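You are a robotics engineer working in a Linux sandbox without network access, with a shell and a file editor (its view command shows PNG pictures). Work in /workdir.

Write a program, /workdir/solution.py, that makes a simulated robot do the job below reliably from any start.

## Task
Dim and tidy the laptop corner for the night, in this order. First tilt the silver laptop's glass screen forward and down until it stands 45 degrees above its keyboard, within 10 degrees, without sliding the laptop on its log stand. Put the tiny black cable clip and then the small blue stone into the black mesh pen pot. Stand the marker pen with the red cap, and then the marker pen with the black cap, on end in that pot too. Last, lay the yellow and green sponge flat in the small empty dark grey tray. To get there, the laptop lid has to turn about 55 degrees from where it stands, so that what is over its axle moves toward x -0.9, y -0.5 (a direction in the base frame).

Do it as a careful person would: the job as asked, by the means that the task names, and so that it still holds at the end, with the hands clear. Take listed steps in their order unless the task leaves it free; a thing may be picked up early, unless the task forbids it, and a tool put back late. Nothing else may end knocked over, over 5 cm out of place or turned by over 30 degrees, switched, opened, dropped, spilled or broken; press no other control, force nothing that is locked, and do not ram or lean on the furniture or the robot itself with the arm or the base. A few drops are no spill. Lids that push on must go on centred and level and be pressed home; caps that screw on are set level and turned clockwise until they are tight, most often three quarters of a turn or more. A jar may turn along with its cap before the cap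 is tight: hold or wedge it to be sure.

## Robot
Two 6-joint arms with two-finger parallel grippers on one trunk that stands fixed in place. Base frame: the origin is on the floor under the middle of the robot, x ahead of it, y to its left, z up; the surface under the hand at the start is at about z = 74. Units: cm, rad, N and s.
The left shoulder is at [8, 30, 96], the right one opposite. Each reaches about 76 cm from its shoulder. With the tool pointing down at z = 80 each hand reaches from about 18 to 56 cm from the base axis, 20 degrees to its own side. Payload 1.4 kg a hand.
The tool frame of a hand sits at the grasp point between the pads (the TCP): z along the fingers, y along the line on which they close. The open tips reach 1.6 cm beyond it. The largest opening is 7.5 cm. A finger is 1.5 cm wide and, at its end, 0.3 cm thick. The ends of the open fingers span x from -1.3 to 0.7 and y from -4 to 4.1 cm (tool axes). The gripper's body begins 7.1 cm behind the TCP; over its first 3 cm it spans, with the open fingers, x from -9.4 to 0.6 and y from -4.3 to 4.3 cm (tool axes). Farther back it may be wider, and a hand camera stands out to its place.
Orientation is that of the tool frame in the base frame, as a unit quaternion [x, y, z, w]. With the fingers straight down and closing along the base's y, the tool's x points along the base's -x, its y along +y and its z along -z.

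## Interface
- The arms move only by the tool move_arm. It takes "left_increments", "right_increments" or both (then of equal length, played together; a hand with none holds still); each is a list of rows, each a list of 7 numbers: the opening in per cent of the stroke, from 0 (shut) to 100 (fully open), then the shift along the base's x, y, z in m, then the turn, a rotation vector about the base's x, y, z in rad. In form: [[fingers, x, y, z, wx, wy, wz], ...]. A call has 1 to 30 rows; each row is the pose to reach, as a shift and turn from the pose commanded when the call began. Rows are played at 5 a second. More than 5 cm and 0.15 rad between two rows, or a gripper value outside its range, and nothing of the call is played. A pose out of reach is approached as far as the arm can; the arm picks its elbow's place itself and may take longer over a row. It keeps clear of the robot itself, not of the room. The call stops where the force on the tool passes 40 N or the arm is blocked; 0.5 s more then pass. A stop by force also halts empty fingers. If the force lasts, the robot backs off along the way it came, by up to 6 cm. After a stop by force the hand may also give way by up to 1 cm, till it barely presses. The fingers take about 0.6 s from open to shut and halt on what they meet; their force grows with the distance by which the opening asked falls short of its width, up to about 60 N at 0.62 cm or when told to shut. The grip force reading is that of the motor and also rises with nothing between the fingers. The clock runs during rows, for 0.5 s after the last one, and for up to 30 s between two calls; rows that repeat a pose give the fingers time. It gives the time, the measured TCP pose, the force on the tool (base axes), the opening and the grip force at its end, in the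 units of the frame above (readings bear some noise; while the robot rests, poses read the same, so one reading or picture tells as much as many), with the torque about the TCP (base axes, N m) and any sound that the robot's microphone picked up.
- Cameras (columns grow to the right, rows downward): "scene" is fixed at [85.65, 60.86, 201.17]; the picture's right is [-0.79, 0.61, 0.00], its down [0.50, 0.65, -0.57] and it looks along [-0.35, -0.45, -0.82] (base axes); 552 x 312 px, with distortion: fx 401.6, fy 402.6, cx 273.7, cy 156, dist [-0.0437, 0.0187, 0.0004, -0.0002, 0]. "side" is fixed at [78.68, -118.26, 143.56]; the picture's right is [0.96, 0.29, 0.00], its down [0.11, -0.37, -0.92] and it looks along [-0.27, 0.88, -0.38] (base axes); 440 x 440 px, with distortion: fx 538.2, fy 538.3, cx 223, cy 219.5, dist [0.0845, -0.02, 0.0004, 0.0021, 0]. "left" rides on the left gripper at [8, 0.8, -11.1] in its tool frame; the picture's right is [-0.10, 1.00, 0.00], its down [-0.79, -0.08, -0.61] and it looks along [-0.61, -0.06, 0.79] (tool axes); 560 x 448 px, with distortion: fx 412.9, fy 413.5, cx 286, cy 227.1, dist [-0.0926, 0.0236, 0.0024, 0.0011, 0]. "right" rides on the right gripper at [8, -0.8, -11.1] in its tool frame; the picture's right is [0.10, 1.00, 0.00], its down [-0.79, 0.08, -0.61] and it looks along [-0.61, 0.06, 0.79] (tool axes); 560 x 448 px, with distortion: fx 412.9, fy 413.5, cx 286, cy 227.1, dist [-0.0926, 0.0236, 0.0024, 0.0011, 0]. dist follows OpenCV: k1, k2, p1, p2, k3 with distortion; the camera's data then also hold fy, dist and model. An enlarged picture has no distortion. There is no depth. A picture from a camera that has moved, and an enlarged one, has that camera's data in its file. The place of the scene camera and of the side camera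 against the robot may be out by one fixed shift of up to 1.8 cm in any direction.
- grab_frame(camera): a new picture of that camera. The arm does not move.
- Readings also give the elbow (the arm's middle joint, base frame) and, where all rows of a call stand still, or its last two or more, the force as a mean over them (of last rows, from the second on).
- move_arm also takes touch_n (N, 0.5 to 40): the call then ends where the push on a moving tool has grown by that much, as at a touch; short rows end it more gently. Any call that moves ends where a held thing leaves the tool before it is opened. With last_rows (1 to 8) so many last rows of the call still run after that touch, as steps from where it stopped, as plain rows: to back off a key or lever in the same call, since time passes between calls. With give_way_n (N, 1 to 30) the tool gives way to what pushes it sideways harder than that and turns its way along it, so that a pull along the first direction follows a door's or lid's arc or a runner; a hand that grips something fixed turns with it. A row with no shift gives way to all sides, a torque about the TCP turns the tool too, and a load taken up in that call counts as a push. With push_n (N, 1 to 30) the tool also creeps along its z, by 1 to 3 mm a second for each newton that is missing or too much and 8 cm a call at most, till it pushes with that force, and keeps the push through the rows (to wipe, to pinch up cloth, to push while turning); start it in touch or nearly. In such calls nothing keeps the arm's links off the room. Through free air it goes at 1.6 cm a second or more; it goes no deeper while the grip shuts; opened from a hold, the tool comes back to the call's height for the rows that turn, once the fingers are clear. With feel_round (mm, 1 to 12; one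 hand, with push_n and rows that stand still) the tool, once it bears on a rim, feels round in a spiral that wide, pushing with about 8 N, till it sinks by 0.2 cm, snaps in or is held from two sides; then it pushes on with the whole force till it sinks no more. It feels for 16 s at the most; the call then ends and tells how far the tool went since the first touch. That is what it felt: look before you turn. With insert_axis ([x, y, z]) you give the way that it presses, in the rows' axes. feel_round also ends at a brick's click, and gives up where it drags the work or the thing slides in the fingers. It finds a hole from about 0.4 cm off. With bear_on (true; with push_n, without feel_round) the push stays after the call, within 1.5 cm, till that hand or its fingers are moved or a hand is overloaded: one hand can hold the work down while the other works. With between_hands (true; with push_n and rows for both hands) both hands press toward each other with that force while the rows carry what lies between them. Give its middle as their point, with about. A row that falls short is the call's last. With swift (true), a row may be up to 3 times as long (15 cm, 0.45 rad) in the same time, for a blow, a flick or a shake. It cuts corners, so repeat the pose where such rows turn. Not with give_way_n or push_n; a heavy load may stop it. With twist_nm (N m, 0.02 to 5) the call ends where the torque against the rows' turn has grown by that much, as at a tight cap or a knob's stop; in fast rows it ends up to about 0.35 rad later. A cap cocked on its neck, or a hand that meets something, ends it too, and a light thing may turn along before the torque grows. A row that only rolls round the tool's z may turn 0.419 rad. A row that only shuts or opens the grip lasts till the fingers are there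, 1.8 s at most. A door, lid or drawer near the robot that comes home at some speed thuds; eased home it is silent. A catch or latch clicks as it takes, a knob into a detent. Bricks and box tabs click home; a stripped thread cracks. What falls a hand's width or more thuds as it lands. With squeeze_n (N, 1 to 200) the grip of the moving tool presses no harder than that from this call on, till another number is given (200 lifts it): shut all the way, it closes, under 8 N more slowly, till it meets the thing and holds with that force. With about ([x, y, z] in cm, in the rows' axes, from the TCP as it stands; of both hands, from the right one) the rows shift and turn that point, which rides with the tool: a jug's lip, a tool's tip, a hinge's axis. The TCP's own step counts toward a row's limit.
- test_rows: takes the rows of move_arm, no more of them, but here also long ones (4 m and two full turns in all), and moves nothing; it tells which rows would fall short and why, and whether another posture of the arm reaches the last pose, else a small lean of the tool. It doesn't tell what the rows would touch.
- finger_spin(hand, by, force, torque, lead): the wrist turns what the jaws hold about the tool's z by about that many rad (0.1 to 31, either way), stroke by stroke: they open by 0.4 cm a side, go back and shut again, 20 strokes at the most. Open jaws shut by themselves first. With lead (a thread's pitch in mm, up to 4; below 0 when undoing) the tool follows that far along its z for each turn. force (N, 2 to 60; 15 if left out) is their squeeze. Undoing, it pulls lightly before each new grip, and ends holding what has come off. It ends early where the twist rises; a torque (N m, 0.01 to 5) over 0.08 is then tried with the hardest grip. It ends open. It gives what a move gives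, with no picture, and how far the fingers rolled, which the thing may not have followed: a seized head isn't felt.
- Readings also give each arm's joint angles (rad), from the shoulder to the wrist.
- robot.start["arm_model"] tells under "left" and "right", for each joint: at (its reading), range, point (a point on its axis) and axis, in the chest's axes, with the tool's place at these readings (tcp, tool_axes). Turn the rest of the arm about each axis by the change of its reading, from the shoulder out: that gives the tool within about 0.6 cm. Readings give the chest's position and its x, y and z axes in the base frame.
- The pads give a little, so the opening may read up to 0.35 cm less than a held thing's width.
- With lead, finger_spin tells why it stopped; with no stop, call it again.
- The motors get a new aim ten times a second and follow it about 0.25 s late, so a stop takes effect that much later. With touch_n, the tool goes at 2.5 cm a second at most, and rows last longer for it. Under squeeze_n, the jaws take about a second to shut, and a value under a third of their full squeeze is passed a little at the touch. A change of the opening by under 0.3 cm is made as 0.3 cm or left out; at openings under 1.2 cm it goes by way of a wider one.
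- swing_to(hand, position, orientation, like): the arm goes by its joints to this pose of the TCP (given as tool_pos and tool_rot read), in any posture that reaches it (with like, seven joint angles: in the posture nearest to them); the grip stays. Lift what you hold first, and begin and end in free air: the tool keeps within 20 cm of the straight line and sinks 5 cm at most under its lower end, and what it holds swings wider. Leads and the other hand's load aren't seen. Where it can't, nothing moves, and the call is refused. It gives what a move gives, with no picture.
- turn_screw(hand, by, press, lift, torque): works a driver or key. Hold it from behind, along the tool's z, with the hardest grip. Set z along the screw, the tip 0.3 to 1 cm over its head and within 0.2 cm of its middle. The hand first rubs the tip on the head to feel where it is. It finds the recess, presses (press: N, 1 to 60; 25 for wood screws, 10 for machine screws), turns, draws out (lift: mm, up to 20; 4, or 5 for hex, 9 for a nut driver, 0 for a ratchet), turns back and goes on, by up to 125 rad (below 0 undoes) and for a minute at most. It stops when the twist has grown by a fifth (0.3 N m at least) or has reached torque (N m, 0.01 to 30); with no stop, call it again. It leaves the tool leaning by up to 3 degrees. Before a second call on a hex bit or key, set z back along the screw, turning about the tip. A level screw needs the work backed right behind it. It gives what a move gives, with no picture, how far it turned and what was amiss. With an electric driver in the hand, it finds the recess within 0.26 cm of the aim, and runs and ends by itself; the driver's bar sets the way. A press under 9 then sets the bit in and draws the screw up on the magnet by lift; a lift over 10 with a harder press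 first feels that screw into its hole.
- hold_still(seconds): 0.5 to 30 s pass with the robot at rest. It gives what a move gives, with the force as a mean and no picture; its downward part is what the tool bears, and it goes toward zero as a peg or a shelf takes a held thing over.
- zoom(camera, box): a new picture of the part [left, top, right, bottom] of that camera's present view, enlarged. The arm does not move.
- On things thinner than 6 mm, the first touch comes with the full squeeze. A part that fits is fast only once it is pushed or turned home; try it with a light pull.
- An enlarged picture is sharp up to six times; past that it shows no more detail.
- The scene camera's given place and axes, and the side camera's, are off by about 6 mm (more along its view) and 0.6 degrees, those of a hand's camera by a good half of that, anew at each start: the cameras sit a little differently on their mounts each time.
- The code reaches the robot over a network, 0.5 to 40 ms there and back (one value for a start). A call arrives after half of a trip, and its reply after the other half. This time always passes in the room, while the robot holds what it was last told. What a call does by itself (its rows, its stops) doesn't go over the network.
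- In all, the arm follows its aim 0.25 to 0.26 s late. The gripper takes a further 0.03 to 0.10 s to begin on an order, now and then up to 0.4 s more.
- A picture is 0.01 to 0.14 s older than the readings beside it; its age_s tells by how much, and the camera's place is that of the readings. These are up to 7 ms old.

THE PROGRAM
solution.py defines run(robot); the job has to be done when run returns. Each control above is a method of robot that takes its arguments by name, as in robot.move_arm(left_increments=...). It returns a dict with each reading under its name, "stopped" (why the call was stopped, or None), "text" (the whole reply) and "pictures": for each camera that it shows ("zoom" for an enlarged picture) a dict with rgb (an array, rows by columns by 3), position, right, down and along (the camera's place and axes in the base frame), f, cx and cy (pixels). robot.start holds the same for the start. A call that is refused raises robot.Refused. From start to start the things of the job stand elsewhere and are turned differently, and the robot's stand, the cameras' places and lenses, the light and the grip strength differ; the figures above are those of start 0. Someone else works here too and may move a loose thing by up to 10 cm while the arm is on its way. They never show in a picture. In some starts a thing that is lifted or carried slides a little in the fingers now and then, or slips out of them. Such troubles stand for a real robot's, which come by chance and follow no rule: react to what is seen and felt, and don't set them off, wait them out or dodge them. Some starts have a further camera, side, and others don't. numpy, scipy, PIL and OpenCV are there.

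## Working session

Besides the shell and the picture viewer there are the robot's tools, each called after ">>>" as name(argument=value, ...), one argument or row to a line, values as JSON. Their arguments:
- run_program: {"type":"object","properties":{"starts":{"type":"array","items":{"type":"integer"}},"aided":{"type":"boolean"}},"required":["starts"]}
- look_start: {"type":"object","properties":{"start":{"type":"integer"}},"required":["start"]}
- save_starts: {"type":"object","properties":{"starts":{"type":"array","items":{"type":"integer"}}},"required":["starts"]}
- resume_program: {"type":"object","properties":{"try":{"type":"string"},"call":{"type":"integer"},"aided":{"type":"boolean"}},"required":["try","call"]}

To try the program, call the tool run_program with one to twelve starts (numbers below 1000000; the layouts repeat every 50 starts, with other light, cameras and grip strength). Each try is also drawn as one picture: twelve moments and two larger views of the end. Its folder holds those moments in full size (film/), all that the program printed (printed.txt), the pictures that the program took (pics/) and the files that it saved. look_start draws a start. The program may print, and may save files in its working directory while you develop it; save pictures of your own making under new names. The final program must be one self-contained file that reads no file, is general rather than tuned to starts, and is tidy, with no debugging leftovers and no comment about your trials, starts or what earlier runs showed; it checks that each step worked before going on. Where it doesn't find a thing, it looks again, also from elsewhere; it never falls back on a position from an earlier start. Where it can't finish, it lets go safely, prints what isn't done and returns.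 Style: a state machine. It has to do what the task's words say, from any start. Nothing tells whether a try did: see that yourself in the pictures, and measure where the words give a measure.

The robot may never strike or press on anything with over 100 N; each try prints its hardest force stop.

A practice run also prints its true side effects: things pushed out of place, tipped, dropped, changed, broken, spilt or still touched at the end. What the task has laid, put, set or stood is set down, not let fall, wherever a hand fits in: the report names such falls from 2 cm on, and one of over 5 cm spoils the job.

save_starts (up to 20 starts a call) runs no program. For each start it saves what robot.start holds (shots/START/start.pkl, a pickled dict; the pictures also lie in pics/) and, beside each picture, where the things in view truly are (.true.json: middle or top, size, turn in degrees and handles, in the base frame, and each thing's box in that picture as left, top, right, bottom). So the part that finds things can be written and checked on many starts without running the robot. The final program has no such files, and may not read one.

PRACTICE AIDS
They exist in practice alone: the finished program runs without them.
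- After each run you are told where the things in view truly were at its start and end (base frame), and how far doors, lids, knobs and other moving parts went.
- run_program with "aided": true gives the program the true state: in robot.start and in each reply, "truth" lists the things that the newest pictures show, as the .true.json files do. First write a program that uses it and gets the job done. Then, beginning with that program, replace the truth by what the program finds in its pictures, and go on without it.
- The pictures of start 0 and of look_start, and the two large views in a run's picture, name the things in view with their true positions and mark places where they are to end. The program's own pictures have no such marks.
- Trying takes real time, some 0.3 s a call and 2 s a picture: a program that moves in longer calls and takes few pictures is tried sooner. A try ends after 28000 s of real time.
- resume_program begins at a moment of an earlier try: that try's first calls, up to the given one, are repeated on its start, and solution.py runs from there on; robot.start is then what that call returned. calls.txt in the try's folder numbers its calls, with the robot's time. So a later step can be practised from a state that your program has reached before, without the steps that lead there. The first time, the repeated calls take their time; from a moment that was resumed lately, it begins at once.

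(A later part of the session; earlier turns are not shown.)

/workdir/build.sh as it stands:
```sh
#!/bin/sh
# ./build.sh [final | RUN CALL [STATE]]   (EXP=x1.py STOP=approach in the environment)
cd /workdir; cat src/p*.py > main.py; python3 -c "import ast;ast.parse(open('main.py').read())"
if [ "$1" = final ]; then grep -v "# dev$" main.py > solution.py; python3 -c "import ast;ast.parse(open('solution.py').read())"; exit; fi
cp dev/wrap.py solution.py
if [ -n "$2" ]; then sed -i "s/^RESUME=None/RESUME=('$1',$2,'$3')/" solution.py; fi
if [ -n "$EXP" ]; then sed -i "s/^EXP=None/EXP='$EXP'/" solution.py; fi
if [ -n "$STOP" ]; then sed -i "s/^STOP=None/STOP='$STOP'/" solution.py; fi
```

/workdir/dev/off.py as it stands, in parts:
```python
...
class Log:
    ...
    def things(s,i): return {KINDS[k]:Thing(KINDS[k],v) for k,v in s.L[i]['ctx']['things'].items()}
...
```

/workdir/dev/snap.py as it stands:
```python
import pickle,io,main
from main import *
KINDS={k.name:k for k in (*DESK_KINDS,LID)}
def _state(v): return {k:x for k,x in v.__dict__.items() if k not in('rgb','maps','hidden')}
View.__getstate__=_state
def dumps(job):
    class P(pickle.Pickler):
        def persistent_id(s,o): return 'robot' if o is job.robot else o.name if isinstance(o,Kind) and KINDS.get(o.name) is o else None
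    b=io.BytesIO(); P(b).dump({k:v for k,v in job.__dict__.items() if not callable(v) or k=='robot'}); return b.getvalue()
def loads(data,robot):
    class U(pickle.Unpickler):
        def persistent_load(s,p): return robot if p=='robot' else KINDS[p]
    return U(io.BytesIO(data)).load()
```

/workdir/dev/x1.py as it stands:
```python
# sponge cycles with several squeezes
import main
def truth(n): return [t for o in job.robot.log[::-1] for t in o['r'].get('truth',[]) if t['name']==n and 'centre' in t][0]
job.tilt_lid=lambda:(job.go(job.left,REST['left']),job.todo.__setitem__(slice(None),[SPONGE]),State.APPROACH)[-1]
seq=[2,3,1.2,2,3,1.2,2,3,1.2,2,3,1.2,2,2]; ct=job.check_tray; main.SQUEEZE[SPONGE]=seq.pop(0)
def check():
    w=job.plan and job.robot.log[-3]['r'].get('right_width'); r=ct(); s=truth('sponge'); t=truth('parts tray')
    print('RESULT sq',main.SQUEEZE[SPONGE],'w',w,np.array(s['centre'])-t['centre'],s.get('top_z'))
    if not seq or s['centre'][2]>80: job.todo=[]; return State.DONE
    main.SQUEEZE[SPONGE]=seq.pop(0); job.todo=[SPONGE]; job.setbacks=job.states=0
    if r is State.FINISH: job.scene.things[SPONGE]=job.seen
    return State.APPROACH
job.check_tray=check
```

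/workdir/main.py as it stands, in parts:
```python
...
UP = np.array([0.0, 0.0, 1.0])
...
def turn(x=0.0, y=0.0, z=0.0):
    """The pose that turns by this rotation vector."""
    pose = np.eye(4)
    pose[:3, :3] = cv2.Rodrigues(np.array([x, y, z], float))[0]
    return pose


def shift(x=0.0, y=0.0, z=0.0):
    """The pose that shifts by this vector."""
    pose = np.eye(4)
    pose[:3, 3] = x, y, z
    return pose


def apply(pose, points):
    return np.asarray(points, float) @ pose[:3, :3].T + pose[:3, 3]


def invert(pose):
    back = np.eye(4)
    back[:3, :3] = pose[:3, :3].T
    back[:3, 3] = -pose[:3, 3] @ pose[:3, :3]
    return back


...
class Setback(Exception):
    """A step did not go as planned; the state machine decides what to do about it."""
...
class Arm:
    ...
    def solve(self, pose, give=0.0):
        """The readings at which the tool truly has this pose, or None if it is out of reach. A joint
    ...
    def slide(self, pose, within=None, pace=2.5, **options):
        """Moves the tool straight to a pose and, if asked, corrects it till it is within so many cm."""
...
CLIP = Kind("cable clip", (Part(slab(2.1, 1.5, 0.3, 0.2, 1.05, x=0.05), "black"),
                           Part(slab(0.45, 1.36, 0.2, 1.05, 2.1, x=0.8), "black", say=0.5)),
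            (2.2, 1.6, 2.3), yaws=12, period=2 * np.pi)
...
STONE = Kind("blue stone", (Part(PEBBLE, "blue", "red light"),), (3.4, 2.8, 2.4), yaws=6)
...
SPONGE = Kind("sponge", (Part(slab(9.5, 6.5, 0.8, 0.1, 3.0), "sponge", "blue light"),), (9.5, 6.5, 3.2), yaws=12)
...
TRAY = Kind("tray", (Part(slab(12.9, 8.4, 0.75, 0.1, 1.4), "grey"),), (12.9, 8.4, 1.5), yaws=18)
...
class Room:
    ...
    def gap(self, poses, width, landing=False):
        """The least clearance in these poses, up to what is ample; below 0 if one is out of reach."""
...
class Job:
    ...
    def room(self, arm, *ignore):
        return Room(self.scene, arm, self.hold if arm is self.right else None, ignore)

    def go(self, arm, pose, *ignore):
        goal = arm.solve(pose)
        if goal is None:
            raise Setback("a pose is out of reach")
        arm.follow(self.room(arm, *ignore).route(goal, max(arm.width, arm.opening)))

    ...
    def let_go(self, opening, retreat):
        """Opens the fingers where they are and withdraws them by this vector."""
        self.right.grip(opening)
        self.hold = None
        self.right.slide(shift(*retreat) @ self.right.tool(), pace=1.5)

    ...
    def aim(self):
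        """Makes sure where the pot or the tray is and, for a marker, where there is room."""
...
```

```bash
cd /workdir && cat dev/x9.py; sed -n 18,60p dev/wrap.py; cat src/p4_scene.py
```

```text
# practice data: each thing is dropped onto the tray, the sponge or the other marker; then the desk is looked over
rng=np.random.default_rng(int(abs(job.right.home[0]*1e6+job.right.home[1]*1e5+job.right.desk_colour[0]+job.robot.start['pictures']['right']['rgb'].sum()))%100000)
flip=rng.integers(2)
def aim2():
    a,S,h=job.right,job.scene,job.hold; k=h.kind
    on={CLIP:(TRAY,SPONGE)[flip],STONE:(SPONGE,TRAY)[flip],RED_MARKER:(SPONGE,TRAY)[rng.random()<.4],BLACK_MARKER:(TRAY,SPONGE)[rng.random()<.2]}[k]
    t=S.things[on]; room=job.room(a)
    for n in range(300):
        r=(3.5,2) if k in (CLIP,STONE) and on is TRAY else (1.5,1) if k in (CLIP,STONE) else (6,4.5) if on is TRAY else (5,4)
        p=apply(t.pose,(*(rng.uniform(-1,1,2)*r),on.size[2]+(rng.uniform(1,2) if k in (CLIP,STONE) else rng.uniform(1.5,6))))
        pose=shift(*p)@turn(z=rng.uniform(-np.pi,np.pi))@invert(h.pose)
        if room.gap([pose,shift(z=5)@pose],h.width+2)>.6: break
    job.go(a,shift(z=5)@pose); a.slide(pose); print('DROP',k.name,on.name,p)
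    job.let_go(h.width+2,5*UP); a.opening=STROKE
    return State.CHECK_POT
def check2():
    list(job.tour(job.right,DESK_VIEWS+FURTHER_DESK_VIEWS[1:3] if job.kind is BLACK_MARKER else DESK_VIEWS[:3]+DESK_VIEWS[6:] if job.kind in (STONE,RED_MARKER) else []))
    s=job.step_done()
    if job.todo==[SPONGE]: job.todo=[]; return State.DONE
    return s
job.aim=aim2; job.check_pot=check2
        if 'right_width' in robot.start: job.right.read(robot.start); job.left.read(robot.start)
        R.log[0]['r']={**{k:v for k,v in pickle.load(open(f'/workdir/runs/{RESUME[0]}/start.pkl','rb')).items() if k=='pictures'},**R.log[0]['r']}
        pickle.dump(pickle.load(open(f'/workdir/runs/{RESUME[0]}/start.pkl','rb')),open('start.pkl','wb'))
    else: job=Job(R); pickle.dump(robot.start,open('start.pkl','wb'))
    snaps={}; base=RESUME[1] if RESUME else 0
    def traced(name):
        f=getattr(job,name)
        def g():
            if name==STOP or STOP=='sponge' and job.todo[:1]==[SPONGE]: job.todo=[]; return State.DONE
            print(f'[{base+len(R.log)-1} t{job.right.time:.0f}] {name}',end=' ' if QUIET else '\n')
            snaps.setdefault(base+len(R.log)-1,[]).append((name,zlib.compress(snap.dumps(job),1)))
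            R.log[-1].setdefault('states',[]).append(name); return f()
        setattr(job,name,g)
    QUIET=True
    for s in State:
        if s is not State.DONE: traced(s.name.lower())
    look=job.look
    def look2(arm):
        v=look(arm); h=job.hold
        R.log[-1]['ctx']=dict(side=arm.side,errors=arm.errors.copy(),mount=arm.mount,leeway=arm.mount_leeway,hold=h and (h.kind.name,h.pose,h.foot,h.width),tool=job.right.tool(),rwidth=job.right.width,watching=bool(job.watching),things={k.name:t.state.copy() for k,t in job.scene.things.items()})
        return v
    job.look=look2
    if EXP: exec(open("/workdir/dev/"+EXP).read(),dict(globals(),job=job))
    out=sys.stdout; sys.stdout=open('trace.txt','w')
    try: job.run()
    except Exception: print(traceback.format_exc())
    finally: sys.stdout.close(); sys.stdout=out; print(''.join(l[l.find('Setback'):] if 'Setback' in l else l for l in open('trace.txt') if 'Setback' in l or 'Not done' in l or 'Error' in l),end=''); print('cpu',round(time.process_time()-t0),'calls',len(R.log),'MB',resource.getrusage(0).ru_maxrss>>10); R.save(); pickle.dump(snaps,open('snaps.pkl','wb'))
# ------------------------------------------------------------------------------------ scene

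SURE = 0.55                          # the match from which a thing counts as seen
NEARBY = np.array([1.0, 1.0, 0.1, 0.3, 1e-3])
FLOOR_STEPS = np.linalg.norm(FLOOR_SPOTS[:, None] - FLOOR_SPOTS, axis=2)
# Dropped into the pot, the stone and the clip mostly come to rest some way from its middle.
FLOOR_HABITS = -np.array([[0.8], [1.8]]) * (np.linalg.norm(FLOOR_SPOTS, axis=1) - [[1.4], [2.0]]) ** 2


class Scene:
    """What all the pictures tell together: where the things are and how the arms err."""

    def __init__(self, arms):
        self.arms = arms
        self.views = []
        self.things = {}
        self.odds = 0 * FLOOR_HABITS     # what the pictures tell of where the stone and the clip lie in the pot ...
        self.lying = {}                  # ... and their likeliest places, from its middle
        self.standing = {}               # points along the markers in the pot, from its middle
        self.blocked = []                # spots at which a marker did not reach the pot's floor
        self.failures = []               # tool poses in which something went wrong
        self.bare = np.zeros(MAP_X.shape, bool)       # the cells of the map in which the desk has been seen
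        self.clutter = np.full(MAP_X.shape, 99.0, np.float32)

    def attach(self, thing, view, sighting):
        """Counts the edges round a sighting in one picture as those of this thing."""
        view.outlines[thing] = view.outline(sighting, 3)

    def adjust(self, scales=(6, 3, 2), arms=None):
        """Fits the arms' errors, each picture's joint play and all things to all edges that these arms have seen."""
        arms = arms or self.arms
        views = [view for view in self.views if view.outlines and view.arm in arms]
        things = list(dict.fromkeys(thing for view in views for thing in view.outlines))
        sizes = [ARM_ERRORS] * len(arms) + [6] * len(views) + [5] * len(things)
        slots = dict(zip([*arms, *views, *things], np.split(np.arange(sum(sizes)), np.cumsum(sizes))))
        stiffness = np.concatenate([np.ones(sum(sizes) - 5 * len(things))] + [t.leeway ** -2.0 for t in things])
        for scale in scales:
            strain = np.concatenate([arm.errors for arm in arms] + [view.play for view in views]
                                    + [thing.state - thing.expected for thing in things])
            matrix, pull = np.diag(stiffness), stiffness * strain
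            for view in views:
                for thing, outline in view.outlines.items():
                    errors, by_state, by_camera = view.misfit(outline, thing)
                    rows = np.c_[by_camera @ view.motion, by_state]
                    slot = np.r_[slots[view.arm], slots[view], slots[thing]]
                    weighted = rows.T * weights(errors, scale)
                    matrix[np.ix_(slot, slot)] += weighted @ rows
                    pull[slot] += weighted @ errors
            step = -np.linalg.solve(matrix, pull)
            for arm in arms:
                arm.calibrate(arm.errors + step[slots[arm]])
            for thing in things:
                thing.state += step[slots[thing]]
            for view in views:
                view.play += step[slots[view]]
            for view in self.views:
                view.camera = view.locate(np.r_[view.arm.errors, view.play])

    def survey(self, views):
        """Calibrates an arm on the plainest things in its pictures, then finds all things in them."""
        find_fingertips(views)
        self.views += views
        for kind in (SPONGE, TRAY, POT, RED_MARKER, STONE):
            finds = [(view, sighting) for view in views
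                     for quality, sighting in search(kind, [view], most=2) if quality > SURE]
            groups = [[(view, other) for view, other in finds if sighting.resembles(other)] for _, sighting in finds]
            group = max(groups, key=len, default=[])
            if len(group) > 1:
                thing = group[0][1].copy()
                for view, sighting in group:
                    sighting.state[3] = thing.state[3] + wrapped(sighting.state[3] - thing.state[3], kind.period)
                    self.attach(thing, view, sighting)
        self.adjust((200, 60, 20, 8, 4, 2, 2))
        for view in views:
            view.outlines.clear()
        self.map_clutter(views)
        for kind in DESK_KINDS:
            self.find(kind, views)
        self.adjust()
        self.map_clutter(views)

    def renew(self, kinds, views):
        """Finds these things anew, wherever they are now; returns those that the pictures do not show.
        The black marker is found before the clip, which its cap resembles."""
        sought = [kind for kind in DESK_KINDS if kind in kinds or kind is BLACK_MARKER and CLIP in kinds]
        earlier = {kind: self.things.pop(kind) for kind in sought if kind in self.things}
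        self.map_clutter(views)
        near = {kind: earlier.get(kind) for kind in (POT, TRAY)}
        missing = {kind for kind in sought if self.find(kind, views, near.get(kind)) is None} & kinds
        if len(views) > 4:
            missing -= {kind for kind in missing & {CLIP, STONE, *MARKERS} if self.find_fallen(kind, views)}
        self.things = {**earlier, **self.things}
        self.adjust()
        self.map_clutter(views)
        return missing

    def observe(self, view, wanted=None):
        """Adds a picture; returns the wanted thing as it shows it, if that is about where it was."""
        self.views.append(view)
        sightings = {kind: self.confirm(kind, view, kind in (wanted, POT)) for kind in DESK_KINDS}
        self.adjust((4, 2))
        return sightings.get(wanted)

    def find(self, kind, views, near=None):
        """Searches these pictures for a thing, if asked only near where it was, and takes note of what it finds."""
        harmless = (kind, LID, TRAY if kind is SPONGE else None)
        others = [thing for other, thing in self.things.items() if other not in harmless]
        for quality, thing in search(kind, views):
            taken = any(other.covers(thing.state[:3], 0.3) for other in others)
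            if quality > SURE and self.lies_free(thing, views) and not taken and thing.distance(near or thing) < 14:
                self.things[kind] = thing
                for view in views:
                    self.confirm(kind, view)
                return thing
        return None

    def find_fallen(self, kind, views):
        """Searches these pictures for a thing that has fallen onto the tray or the sponge, and takes note of it."""
        for support in filter(None, map(self.things.get, (TRAY, SPONGE))):
            useful = sorted(views, key=lambda view: -view.sees(support))[:5]
            thing = (search_propped if kind in MARKERS else search_on_top)(kind, useful, support)
            if thing:
                self.things[kind] = thing
                return thing
        return None

    def lies_free(self, thing, views):
        """Whether there is bare desk round a thing, as there is not round a key or a knot that looks like it.
        One picture has to show all round a small thing, or it may be the corner of a larger one."""
        length, width, _ = thing.kind.size
        close, wide = (apply(thing.pose, slab(length + 2 * gap, width + 2 * gap, width / 2 + gap, 0, 0, steps=7))
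                       for gap in (1.2, 2.2))
        whole = thing.kind not in (CLIP, STONE) or max(view.shows(close) for view in views) > 0.9
        return whole and np.mean(self.from_clutter(np.r_[close, wide]) > 0) > 0.4

    def confirm(self, kind, view, follow=False):
        """The thing as this picture shows it, if it shows it where it was; to follow it, also a little way off."""
        thing = self.things.get(kind)
        if thing is None or view.sees(thing) < (0.25 if follow else 0.6):
            return None
        sighting = thing.copy()
        seen = fit(sighting, [view], NEARBY) > SURE * (0.6 if follow and kind in (*MARKERS, CLIP) else 0.9)
        if seen and (follow or sighting.distance(thing) < 1.0):
            if sighting.distance(thing) > 1.0:
                thing = self.things[kind] = sighting.copy()
            if thing.cue is None:
                self.attach(thing, view, sighting)
        if kind is POT and (seen or view.sees(thing) < 0.6):
            view.hide(apply(thing.pose, kind.points))
        return sighting if seen else None

    def look_into(self, pot, views, feet):
        """Takes from these pictures where the pot is, how the markers with these feet stand in it and where the
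        stone and the clip lie. Returns which of them show in it."""
        self.things[POT] = pot
        odds = np.array([floor_odds(view, pot) for view in views])
        self.odds += odds.sum(axis=0) * [[STONE not in self.things], [1]]
        stone, clip = self.odds + FLOOR_HABITS
        pairs = stone[:, None] + clip - 3 * ramp(FLOOR_STEPS, 2.6, 1.6)
        self.lying = dict(zip((STONE, CLIP), FLOOR_SPOTS[list(np.unravel_index(pairs.argmax(), pairs.shape)), :2]))
        plainest = (odds.mean(axis=0) + FLOOR_HABITS / 3).max(axis=1)
        print("lying", *self.lying.values(), plainest, end=" ")  # dev
        shown = {kind for kind, odds in zip((STONE, CLIP), plainest) if odds > 1.2}
        for marker, foot in feet.items():
            before = self.standing.get(marker, np.linspace(0, 2 * MARKER_END * UP, 18))
            quality, points = search_standing(marker, foot, views, pot, before)
            print("standing", marker.name[16:19], round(quality, 2), points[[0, -1]].ravel())  # dev
            if quality > 0.45:
                self.standing[marker] = points
                shown.add(marker)
                for view in views:
                    view.hide((pot.state[:3] + points[:, None] + disc(0.6, 0, 0)).reshape(-1, 3))
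        return shown

    def stir(self):
        """Allows for the things on the pot's floor having been pushed about."""
        odds = self.odds - self.odds.max(axis=1, keepdims=True)
        self.odds = (odds[:, None] - 0.3 * FLOOR_STEPS ** 2).max(axis=2)

    def align(self, view):
        """Calibrates an arm so that this picture shows the pot where the other arm has found it."""
        pot = self.things[POT].copy()
        sightings = [Thing(POT, pot.state + [0, 0, lift, 0, 0]) for lift in (0, -1.2, 1.2)]
        quality, sighting = max(((fit_rim(seed, [view], 4.0), seed) for seed in sightings), key=lambda find: find[0])
        print("align", round(quality, 2), sighting.state[:3] - pot.state[:3])  # dev
        if quality > 0.7 * SURE:
            pot.leeway = np.array([0.1, 0.1, 0.03, 1.0, 1e-3])
            self.views.append(view)
            self.attach(pot, view, sighting)
            self.adjust((100, 30, 10, 4, 2), [view.arm])
            self.views.pop()

    def find_lid(self, view):
        """The lid as this picture shows it, or None."""
        quality, sighting = search_lid(view)
        if quality < SURE:
            return None
        self.views.append(view)
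        self.attach(self.things.setdefault(LID, sighting.copy()), view, sighting)
        view.reset()
        self.adjust((100, 30, 10, 4, 2))
        return sighting

    def measure_lid(self, view):
        """The lid's angle in this picture, or None."""
        seeds = [Thing(LID, np.r_[self.things[LID].state[:4], angle]) for angle in np.arange(15, 115, 5) * DEG]
        fits = [refine(seed, [view], (14, 7, 4), np.array([0.7, 0.7, 0.7, 0.03, 0.1])) for seed in seeds]
        lid = max(fits, key=lambda fit: match(fit, [view]))
        if match(lid, [view]) < SURE:
            return None
        self.things[LID].state[4] = lid.state[4]
        return lid.state[4]

    def map_clutter(self, views):
        """Finds, for each cell, how far it is from anything that is neither bare desk nor a known thing."""
        values, shown = from_above(views, "desk", DESK)
        known = np.zeros(MAP_X.shape, np.uint8)
        for kind, thing in self.things.items():
            if kind is not LID:
                corners = apply(thing.pose, slab(*kind.size[:2], 0.5, 0, 0))[:, :2]
                cv2.fillConvexPoly(known, hull(cells_at(corners)).astype(np.int32), 1)
        self.bare |= ((values * shown).max(axis=0) > 0.5) | (cv2.dilate(known, round_brush(7)) > 0)
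        bare = cv2.morphologyEx(self.bare.astype(np.uint8), cv2.MORPH_CLOSE, round_brush(3))
        _, labels = cv2.connectedComponents(cv2.morphologyEx(bare, cv2.MORPH_OPEN, round_brush(4)))
        desk = labels == np.bincount(labels.ravel(), labels.ravel() > 0).argmax()
        front = MAP_X[0, np.argmax(desk.sum(axis=0) > 20 / CELL)]
        free = (desk | (MAP_X < front + 1)).astype(np.uint8)
        self.clutter = CELL * (cv2.distanceTransform(free, cv2.DIST_L2, 3)
                               - cv2.distanceTransform(1 - free, cv2.DIST_L2, 3))

    def from_clutter(self, points):
        """How far these points are from clutter, as seen from above; below 0 within it."""
        return sample(self.clutter, np.clip(cells_at(points), 0, np.array(MAP_X.shape[::-1]) - 1))
```

```bash
cd /workdir && cat > dev/x10.py <<'EOF'
# practice: the clip and the stone are each let go once over the tray or the sponge; the job then goes on as it is
rng=np.random.default_rng(int(abs(job.robot.start['pictures']['right']['rgb'].sum()))%100000)
flip=rng.integers(2); done=set(); aim=job.aim
def aim2():
    a,S,h=job.right,job.scene,job.hold; k=h.kind
    if k in done or k not in (CLIP,STONE): return aim()
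    done.add(k)
    on={CLIP:(TRAY,SPONGE)[flip],STONE:(SPONGE,TRAY)[flip]}[k]
    t=S.things[on]; room=job.room(a)
    for n in range(300):
        r=(3.5,2) if on is TRAY else (1.5,1)
        p=apply(t.pose,(*(rng.uniform(-1,1,2)*r),on.size[2]+rng.uniform(1,2)))
        pose=shift(*p)@turn(z=rng.uniform(-np.pi,np.pi))@invert(h.pose)
        if room.gap([pose,shift(z=5)@pose],h.width+2)>.6 and a.solve(pose) is not None: break
    job.go(a,shift(z=5)@pose); a.slide(pose); print('DROP',k.name,on.name,p)
    job.let_go(h.width+2,5*UP)
    raise Setback('DROPPED '+k.name+' on '+on.name)
job.aim=aim2
EOF
EXP=x10.py ./build.sh; grep -n "^EXP\|^RESUME" solution.py
```

```text
7:RESUME=None
9:EXP='x10.py'
```

>>> run_program(
  starts=[226,229,231,234],
  aided=true,
)

```text
start 226: the program ran to its end; ended at 594 s after 225 calls; force stops 0; side effects: none; picture: runs/054_start226/film.png
truly, at the start (base frame, cm): laptop lid middle [64.0, 27.9, 95.8], turned to 100.1 degrees (shut 0.0, open 125.0); cable clip middle [42.3, -20.1, 75.1], turned 173.0 degrees; pen pot middle [59.1, -12.9, 78.9], turned 122.0 degrees; blue stone middle [39.5, -3.2, 75.2], turned -91.0 degrees; marker pen middle [40.4, -32.0, 74.9], turned -100.0 degrees; pen pot top [59.1, -12.9, 74.4], turned 122.0 degrees; marker pen middle [46.6, -8.2, 74.9], turned -67.0 degrees; sponge middle [35.3, -11.2, 75.6]; parts tray top [55.5, -27.0, 74.3], turned 98.0 degrees; laptop control key middle [44.7, 32.0, 84.2], slid to -0.0 (shut 0.0, open 0.2); laptop function key middle [45.8, 30.1, 84.2], slid to -0.0 (shut 0.0, open 0.2); laptop alt key middle [46.9, 28.2, 84.2], slid to -0.0 (shut 0.0, open 0.2); laptop shift key middle [47.1, 32.1, 84.2], slid to -0.0 (shut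 0.0, open 0.2); laptop z key middle [48.8, 29.3, 84.2], slid to -0.0 (shut 0.0, open 0.2); laptop caps key middle [48.5, 34.2, 84.2], slid to -0.0 (shut 0.0, open 0.2); laptop a key middle [49.6, 32.3, 84.2], slid to -0.0 (shut 0.0, open 0.2)
truly, at the end (base frame, cm): laptop lid middle [55.6, 23.1, 93.0], turned to 46.9 degrees (shut 0.0, open 125.0); cable clip middle [60.2, -14.3, 75.5], turned 110.0 degrees; pen pot middle [58.6, -13.1, 78.9], turned 123.0 degrees; blue stone middle [57.0, -13.6, 75.8], turned -155.0 degrees; marker pen middle [60.6, -11.9, 81.2], turned 15.0 degrees; pen pot top [58.6, -13.1, 74.4], turned 123.0 degrees; marker pen middle [58.3, -10.9, 81.1], turned 30.0 degrees; sponge middle [55.8, -26.9, 76.0]; parts tray top [55.5, -26.9, 74.3], turned 98.0 degrees; laptop shift key middle [47.1, 32.1, 84.2], slid to -0.0 (shut 0.0, open 0.2); computer mouse middle [46.5, -53.1, 76.1], turned -92.0 degrees; computer mouse scroll wheel middle [49.2, -52.9, 76.7], turned to -0.0 degrees (shut 0.0, open 360.0); parts tray middle [55.5, -26.9, 74.8], turned 98.0 degrees; charging pad middle [56.2, -45.0, 74.5], turned -90.0 degrees; laptop space key middle [50.7, 21.6, 84.2], slid to -0.0 (shut 0.0, open 0.2); laptop middle [52.9, 19.5, 83.5], turned -60.0 degrees
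truly, parts that move: laptop lid turns from 0 (shut) to 125 (open) degrees: 100.1 at the start, 46.9 to 100.1 on the way, 46.9 at the end; laptop control key slides from 0 (shut) to 2 (open) mm: -0 at the start, -0 to -0 on the way, -0 at the end; laptop function key slides from 0 (shut) to 2 (open) mm: -0 at the start, -0 to -0 on the way, -0 at the end; laptop alt key slides from 0 (shut) to 2 (open) mm: -0 at the start, -0 to -0 on the way, -0 at the end; laptop shift key slides from 0 (shut) to 2 (open) mm: -0 at the start, -0 to -0 on the way, -0 at the end; laptop z key slides from 0 (shut) to 2 (open) mm: -0 at the start, -0 to -0 on the way, -0 at the end; laptop caps key slides from 0 (shut) to 2 (open) mm: -0 at the start, -0 to -0 on the way, -0 at the end; laptop a key slides from 0 (shut) to 2 (open) mm: -0 at the start, -0 to -0 on the way, -0 at the end
{'OPENBLAS_NUM_THREADS': '1', 'OMP_NUM_THREADS': '1'} 2
Setback in AIM: DROPPED cable clip on sponge
Setback in AIM: DROPPED blue stone on tray
cpu 115 calls 226 MB 488

start 229: the program ran to its end; ended at 649 s after 259 calls; force stops 0; side effects: none; picture: runs/054_start229/film.png
truly, at the start (base frame, cm): laptop lid middle [64.0, 27.9, 95.8], turned to 100.1 degrees (shut 0.0, open 125.0); cable clip middle [36.1, -27.5, 75.1], turned 44.0 degrees; pen pot middle [59.1, -9.2, 78.9], turned -177.0 degrees; blue stone middle [33.4, -10.1, 75.2], turned -25.0 degrees; marker pen middle [46.8, -33.0, 74.9], turned 81.0 degrees; pen pot top [59.1, -9.2, 74.4], turned -177.0 degrees; marker pen middle [51.0, -10.0, 74.9], turned -90.0 degrees; sponge middle [42.7, -9.6, 75.6]; parts tray top [58.7, -30.4, 74.3], turned -108.0 degrees; laptop control key middle [44.7, 32.0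, 84.2], slid to -0.0 (shut 0.0, open 0.2); laptop function key middle [45.8, 30.1, 84.2], slid to -0.0 (shut 0.0, open 0.2); laptop alt key middle [46.9, 28.2, 84.2], slid to -0.0 (shut 0.0, open 0.2); laptop shift key middle [47.1, 32.1, 84.2], slid to -0.0 (shut 0.0, open 0.2); laptop z key middle [48.8, 29.3, 84.2], slid to -0.0 (shut 0.0, open 0.2); laptop caps key middle [48.5, 34.2, 84.2], slid to -0.0 (shut 0.0, open 0.2); laptop a key middle [49.6, 32.3, 84.2], slid to -0.0 (shut 0.0, open 0.2)
truly, at the end (base frame, cm): laptop lid middle [55.1, 22.8, 92.4], turned to 42.9 degrees (shut 0.0, open 125.0); cable clip middle [59.3, -10.7, 75.2], turned 150.0 degrees; pen pot middle [60.0, -9.1, 78.9], turned -174.0 degrees; blue stone middle [61.7, -10.1, 75.6], turned -154.0 degrees; marker pen middle [59.6, -7.1, 81.2], turned 112.0 degrees; pen pot top [60.0, -9.1, 74.4], turned -174.0 degrees; marker pen middle [58.3, -9.1, 81.1], turned 23.0 degrees; sponge middle [58.5, -31.4, 76.0]; parts tray top [59.1, -30.5, 74.3], turned -106.0 degrees; laptop shift key middle [47.1, 32.1, 84.2], slid to -0.0 (shut 0.0, open 0.2); computer mouse middle [46.5, -53.1, 76.1], turned -92.0 degrees; computer mouse scroll wheel middle [49.2, -52.9, 76.7], turned to -0.0 degrees (shut 0.0, open 360.0); charging pad middle [56.2, -45.0, 74.5], turned -90.0 degrees; parts tray middle [59.1, -30.5, 74.8], turned -106.0 degrees; laptop space key middle [50.7, 21.6, 84.2], slid to -0.0 (shut 0.0, open 0.2); laptop middle [52.9, 19.5, 83.5], turned -60.0 degrees
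truly, parts that move: laptop lid turns from 0 (shut) to 125 (open) degrees: 100.1 at the start, 42.9 to 100.1 on the way, 42.9 at the end; laptop control key slides from 0 (shut) to 2 (open) mm: -0 at the start, -0 to -0 on the way, -0 at the end; laptop function key slides from 0 (shut) to 2 (open) mm: -0 at the start, -0 to -0 on the way, -0 at the end; laptop alt key slides from 0 (shut) to 2 (open) mm: -0 at the start, -0 to -0 on the way, -0 at the end; laptop shift key slides from 0 (shut) to 2 (open) mm: -0 at the start, -0 to -0 on the way, -0 at the end; laptop z key slides from 0 (shut) to 2 (open) mm: -0 at the start, -0 to -0 on the way, -0 at the end; laptop caps key slides from 0 (shut) to 2 (open) mm: -0 at the start, -0 to -0 on the way, -0 at the end; laptop a key slides from 0 (shut) to 2 (open) mm: -0 at the start, -0 to -0 on the way, -0 at the end
{'OPENBLAS_NUM_THREADS': '1', 'OMP_NUM_THREADS': '1'} 2
Setback in AIM: DROPPED cable clip on tray
Setback in AIM: DROPPED blue stone on sponge
cpu 113 calls 260 MB 501

start 231: the program ran to its end; ended at 745 s after 285 calls; force stops 0; side effects: none; picture: runs/054_start231/film.png
truly, at the start (base frame, cm): laptop lid middle [59.0, 32.9, 95.8], turned to 100.1 degrees (shut 0.0, open 125.0); cable clip middle [38.9, -12.9, 75.1], turned 105.0 degrees; pen pot middle [54.2, -3.2, 78.9], turned -178.0 degrees; blue stone middle [32.8, 0.3, 75.2], turned -60.0 degrees; marker pen middle [34.0, -19.7, 74.9], turned -176.0 degrees; pen pot top [54.2, -3.2, 74.4], turned -178.0 degrees; marker pen middle [47.1, -6.9, 74.9], turned 86.0 degrees; sponge middle [30.2, -9.5, 75.6]; parts tray top [55.2, -26.0, 74.3], turned 76.0 degrees; laptop caps key middle [43.5, 39.2, 84.2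], slid to -0.0 (shut 0.0, open 0.2); laptop control key middle [39.7, 37.0, 84.2], slid to -0.0 (shut 0.0, open 0.2); laptop tab key middle [45.3, 40.2, 84.2], slid to -0.0 (shut 0.0, open 0.2); laptop escape key middle [47.2, 41.3, 84.2], slid to -0.0 (shut 0.0, open 0.2); laptop shift key middle [42.1, 37.1, 84.2], slid to -0.0 (shut 0.0, open 0.2); charging pad middle [51.2, -40.0, 74.5], turned -90.0 degrees; laptop a key middle [44.6, 37.3, 84.2], slid to -0.0 (shut 0.0, open 0.2)
truly, at the end (base frame, cm): laptop lid middle [50.2, 27.9, 92.5], turned to 43.6 degrees (shut 0.0, open 125.0); cable clip middle [52.2, -4.7, 75.5], turned -35.0 degrees; pen pot middle [54.1, -2.8, 78.9], turned 179.0 degrees; blue stone middle [54.8, -0.7, 75.6], turned 176.0 degrees; marker pen middle [53.9, -3.5, 81.1], turned 22.0 degrees; pen pot top [54.1, -2.8, 74.4], turned 179.0 degrees; marker pen middle [52.1, -2.2, 81.1], turned -16.0 degrees; sponge middle [54.8, -25.8, 76.0]; parts tray top [55.2, -25.7, 74.3], turned 75.0 degrees; laptop shift key middle [42.1, 37.1, 84.2], slid to -0.0 (shut 0.0, open 0.2); computer mouse middle [41.5, -48.1, 76.1], turned -92.0 degrees; computer mouse scroll wheel middle [44.2, -47.9, 76.7], turned to -0.0 degrees (shut 0.0, open 360.0); charging pad middle [51.2, -40.0, 74.5], turned -90.0 degrees; laptop space key middle [45.7, 26.6, 84.2], slid to -0.0 (shut 0.0, open 0.2); laptop middle [47.9, 24.5, 83.5], turned -60.0 degrees; log laptop stand middle [47.1, 24.9, 78.4], turned -60.0 degrees
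truly, parts that move: laptop lid turns from 0 (shut) to 125 (open) degrees: 100.1 at the start, 43.6 to 100.1 on the way, 43.6 at the end; laptop caps key slides from 0 (shut) to 2 (open) mm: -0 at the start, -0 to -0 on the way, -0 at the end; laptop control key slides from 0 (shut) to 2 (open) mm: -0 at the start, -0 to -0 on the way, -0 at the end; laptop tab key slides from 0 (shut) to 2 (open) mm: -0 at the start, -0 to -0 on the way, -0 at the end; laptop escape key slides from 0 (shut) to 2 (open) mm: -0 at the start, -0 to -0 on the way, -0 at the end; laptop shift key slides from 0 (shut) to 2 (open) mm: -0 at the start, -0 to -0 on the way, -0 at the end; laptop a key slides from 0 (shut) to 2 (open) mm: -0 at the start, -0 to -0 on the way, -0 at the end; computer mouse scroll wheel turns from 0 (shut) to 360 (open) degrees: -0 at the start, -0 to -0 on the way, -0 at the end
{'OPENBLAS_NUM_THREADS': '1', 'OMP_NUM_THREADS': '1'} 2
Setback in AIM: DROPPED cable clip on tray
Setback in APPROACH: the cable clip is not where it was
Setback in AIM: DROPPED blue stone on sponge
cpu 161 calls 286 MB 550

start 234: the program ran to its end; ended at 598 s after 231 calls; force stops 0; side effects: none; picture: runs/054_start234/film.png
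truly, at the start (base frame, cm): laptop lid middle [59.0, 27.9, 95.8], turned to 100.1 degrees (shut 0.0, open 125.0); cable clip middle [27.9, -29.3, 75.1], turned 26.0 degrees; pen pot middle [57.0, -7.0, 78.9], turned -90.0 degrees; blue stone middle [30.3, -3.8, 75.2], turned -142.0 degrees; marker pen middle [37.6, -30.2, 74.9], turned 62.0 degrees; pen pot top [57.0, -7.0, 74.4], turned -90.0 degrees; marker pen middle [47.3, -16.1, 74.9], turned -17.0 degrees; sponge middle [32.4, -12.8, 75.6]; parts tray top [53.5, -30.8, 74.3], turned 92.0 degrees; laptop function key middle [40.8, 30.1, 84.2], slid to -0.0 (shut 0.0, open 0.2); laptop control key middle [39.7, 32.0, 84.2], slid to -0.0 (shut 0.0, open 0.2); laptop alt key middle [41.9, 28.2, 84.2], slid to -0.0 (shut 0.0, open 0.2); laptop shift key middle [42.1, 32.1, 84.2], slid to -0.0 (shut 0.0, open 0.2); laptop z key middle [43.8, 29.3, 84.2], slid to -0.0 (shut 0.0, open 0.2); laptop a key middle [44.6, 32.3, 84.2], slid to -0.0 (shut 0.0, open 0.2); laptop caps key middle [43.5, 34.2, 84.2], slid to -0.0 (shut 0.0, open 0.2)
truly, at the end (base frame, cm): laptop lid middle [50.7, 23.1, 93.0], turned to 47.3 degrees (shut 0.0, open 125.0); cable clip middle [55.1, -4.1, 75.2], turned -96.0 degrees; pen pot middle [56.4, -6.4, 78.9], turned -90.0 degrees; blue stone middle [56.8, -8.0, 75.8], turned -180.0 degrees; marker pen middle [57.1, -4.4, 81.2], turned 81.0 degrees; pen pot top [56.4, -6.4, 74.4], turned -90.0 degrees; marker pen middle [54.3, -5.3, 81.2], turned 100.0 degrees; sponge middle [53.6, -30.4, 76.0]; parts tray top [53.9, -30.5, 74.3], turned 92.0 degrees; computer mouse middle [41.5, -53.1, 76.1], turned -92.0 degrees; computer mouse scroll wheel middle [44.2, -52.9, 76.7], turned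 to -0.0 degrees (shut 0.0, open 360.0); charging pad middle [51.2, -45.0, 74.5], turned -90.0 degrees; parts tray middle [53.9, -30.5, 74.8], turned 92.0 degrees; laptop space key middle [45.7, 21.6, 84.2], slid to -0.0 (shut 0.0, open 0.2); laptop b key middle [48.2, 21.7, 84.2], slid to -0.0 (shut 0.0, open 0.2); laptop middle [47.9, 19.5, 83.5], turned -60.0 degrees
truly, parts that move: laptop lid turns from 0 (shut) to 125 (open) degrees: 100.1 at the start, 47.3 to 100.1 on the way, 47.3 at the end; laptop function key slides from 0 (shut) to 2 (open) mm: -0 at the start, -0 to -0 on the way, -0 at the end; laptop control key slides from 0 (shut) to 2 (open) mm: -0 at the start, -0 to -0 on the way, -0 at the end; laptop alt key slides from 0 (shut) to 2 (open) mm: -0 at the start, -0 to -0 on the way, -0 at the end; laptop shift key slides from 0 (shut) to 2 (open) mm: -0 at the start, -0 to -0 on the way, -0 at the end; laptop z key slides from 0 (shut) to 2 (open) mm: -0 at the start, -0 to -0 on the way, -0 at the end; laptop a key slides from 0 (shut) to 2 (open) mm: -0 at the start, -0 to -0 on the way, -0 at the end; laptop caps key slides from 0 (shut) to 2 (open) mm: -0 at the start, -0 to -0 on the way, -0 at the end
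{'OPENBLAS_NUM_THREADS': '1', 'OMP_NUM_THREADS': '1'} 2
Setback in AIM: DROPPED cable clip on tray
Setback in AIM: DROPPED blue stone on sponge
cpu 119 calls 232 MB 491
```

```bash
cd /workdir && for r in 226 229 231 234; do echo == $r; tr '\n' ' ' < runs/054_start$r/trace.txt | sed 's/Done: tilt[^[]*/\n/' | tail -n 1 | sed 's/Done: put the blue.*//' | sed 's/lying [^]]*][^]]*][^]]*]//g' | cut -c1-1100; echo; done
```

```text
== 226
[34 t101] approach [38 t112] grasp DROP cable clip sponge [ 35.59 -12.19  78.46] Setback in AIM: DROPPED cable clip on sponge [47 t132] recover [47 t132] search on top 0.2 on top 0.65 [59 t161] approach [63 t175] grasp [68 t187] aim [70 t191] put_in [78 t208] check_pot  Done: put the cable clip into the pot. [82 t217] approach [86 t230] grasp DROP blue stone tray [ 54.39 -26.17  77.1 ] Setback in AIM: DROPPED blue stone on tray [95 t254] recover [95 t254] search on top 0.4 [107 t282] approach [111 t292] grasp [116 t304] aim [118 t308] put_in [126 t327] check_pot  

== 229
[35 t102] approach [39 t111] grasp DROP cable clip tray [ 57.   -33.21  77.  ] Setback in AIM: DROPPED cable clip on tray [52 t144] recover [52 t144] search on top 0.88 [64 t172] approach [69 t184] grasp [76 t200] aim [79 t206] put_in [87 t224] check_pot  Done: put the cable clip into the pot. [91 t229] approach [96 t244] grasp DROP blue stone sponge [42.54 -8.35 78.32] Setback in AIM: DROPPED blue stone on sponge [105 t265] recover [105 t265] search on top 0.04 on top 0.95 [117 t292] approach [121 t306] grasp [129 t323] aim [131 t328] put_in [139 t345] check_pot  

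== 231
[35 t101] approach [35 t101] search on top 0.19 on top 0.06 on top 0.18 on top 0.06 on top 0.16 on top 0.06 on top 0.16 on top 0.06 [63 t175] approach [67 t187] grasp DROP cable clip tray [ 54.26 -22.36  76.82] Setback in AIM: DROPPED cable clip on tray [79 t215] recover [79 t215] search [87 t236] approach Setback in APPROACH: the cable clip is not where it was [89 t244] recover [89 t244] search on top 0.72 [101 t275] approach [105 t288] grasp [111 t302] aim [113 t306] put_in [121 t322] check_pot  Done: put the cable clip into the pot. [125 t330] approach [129 t342] grasp DROP blue stone sponge [29.22 -8.67 79.  ] Setback in AIM: DROPPED blue stone on sponge [138 t362] recover [138 t362] search on top 0.1 on top 0.85 [150 t389] approach [154 t402] grasp [160 t416] aim [162 t421] put_in [170 t438] check_pot  

== 234
[34 t101] approach [38 t110] grasp DROP cable clip tray [ 54.58 -32.27  77.46] Setback in AIM: DROPPED cable clip on tray [48 t136] recover [48 t136] search on top 0.64 [60 t165] approach [64 t177] grasp [70 t191] aim [72 t196] put_in [80 t214] check_pot  Done: put the cable clip into the pot. [84 t224] approach [88 t235] grasp DROP blue stone sponge [ 31.96 -13.26  78.43] Setback in AIM: DROPPED blue stone on sponge [97 t258] recover [97 t258] search on top 0.07 on top 0.93 [109 t285] approach [113 t298] grasp [118 t310] aim [120 t316] put_in [128 t334] check_pot  
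```

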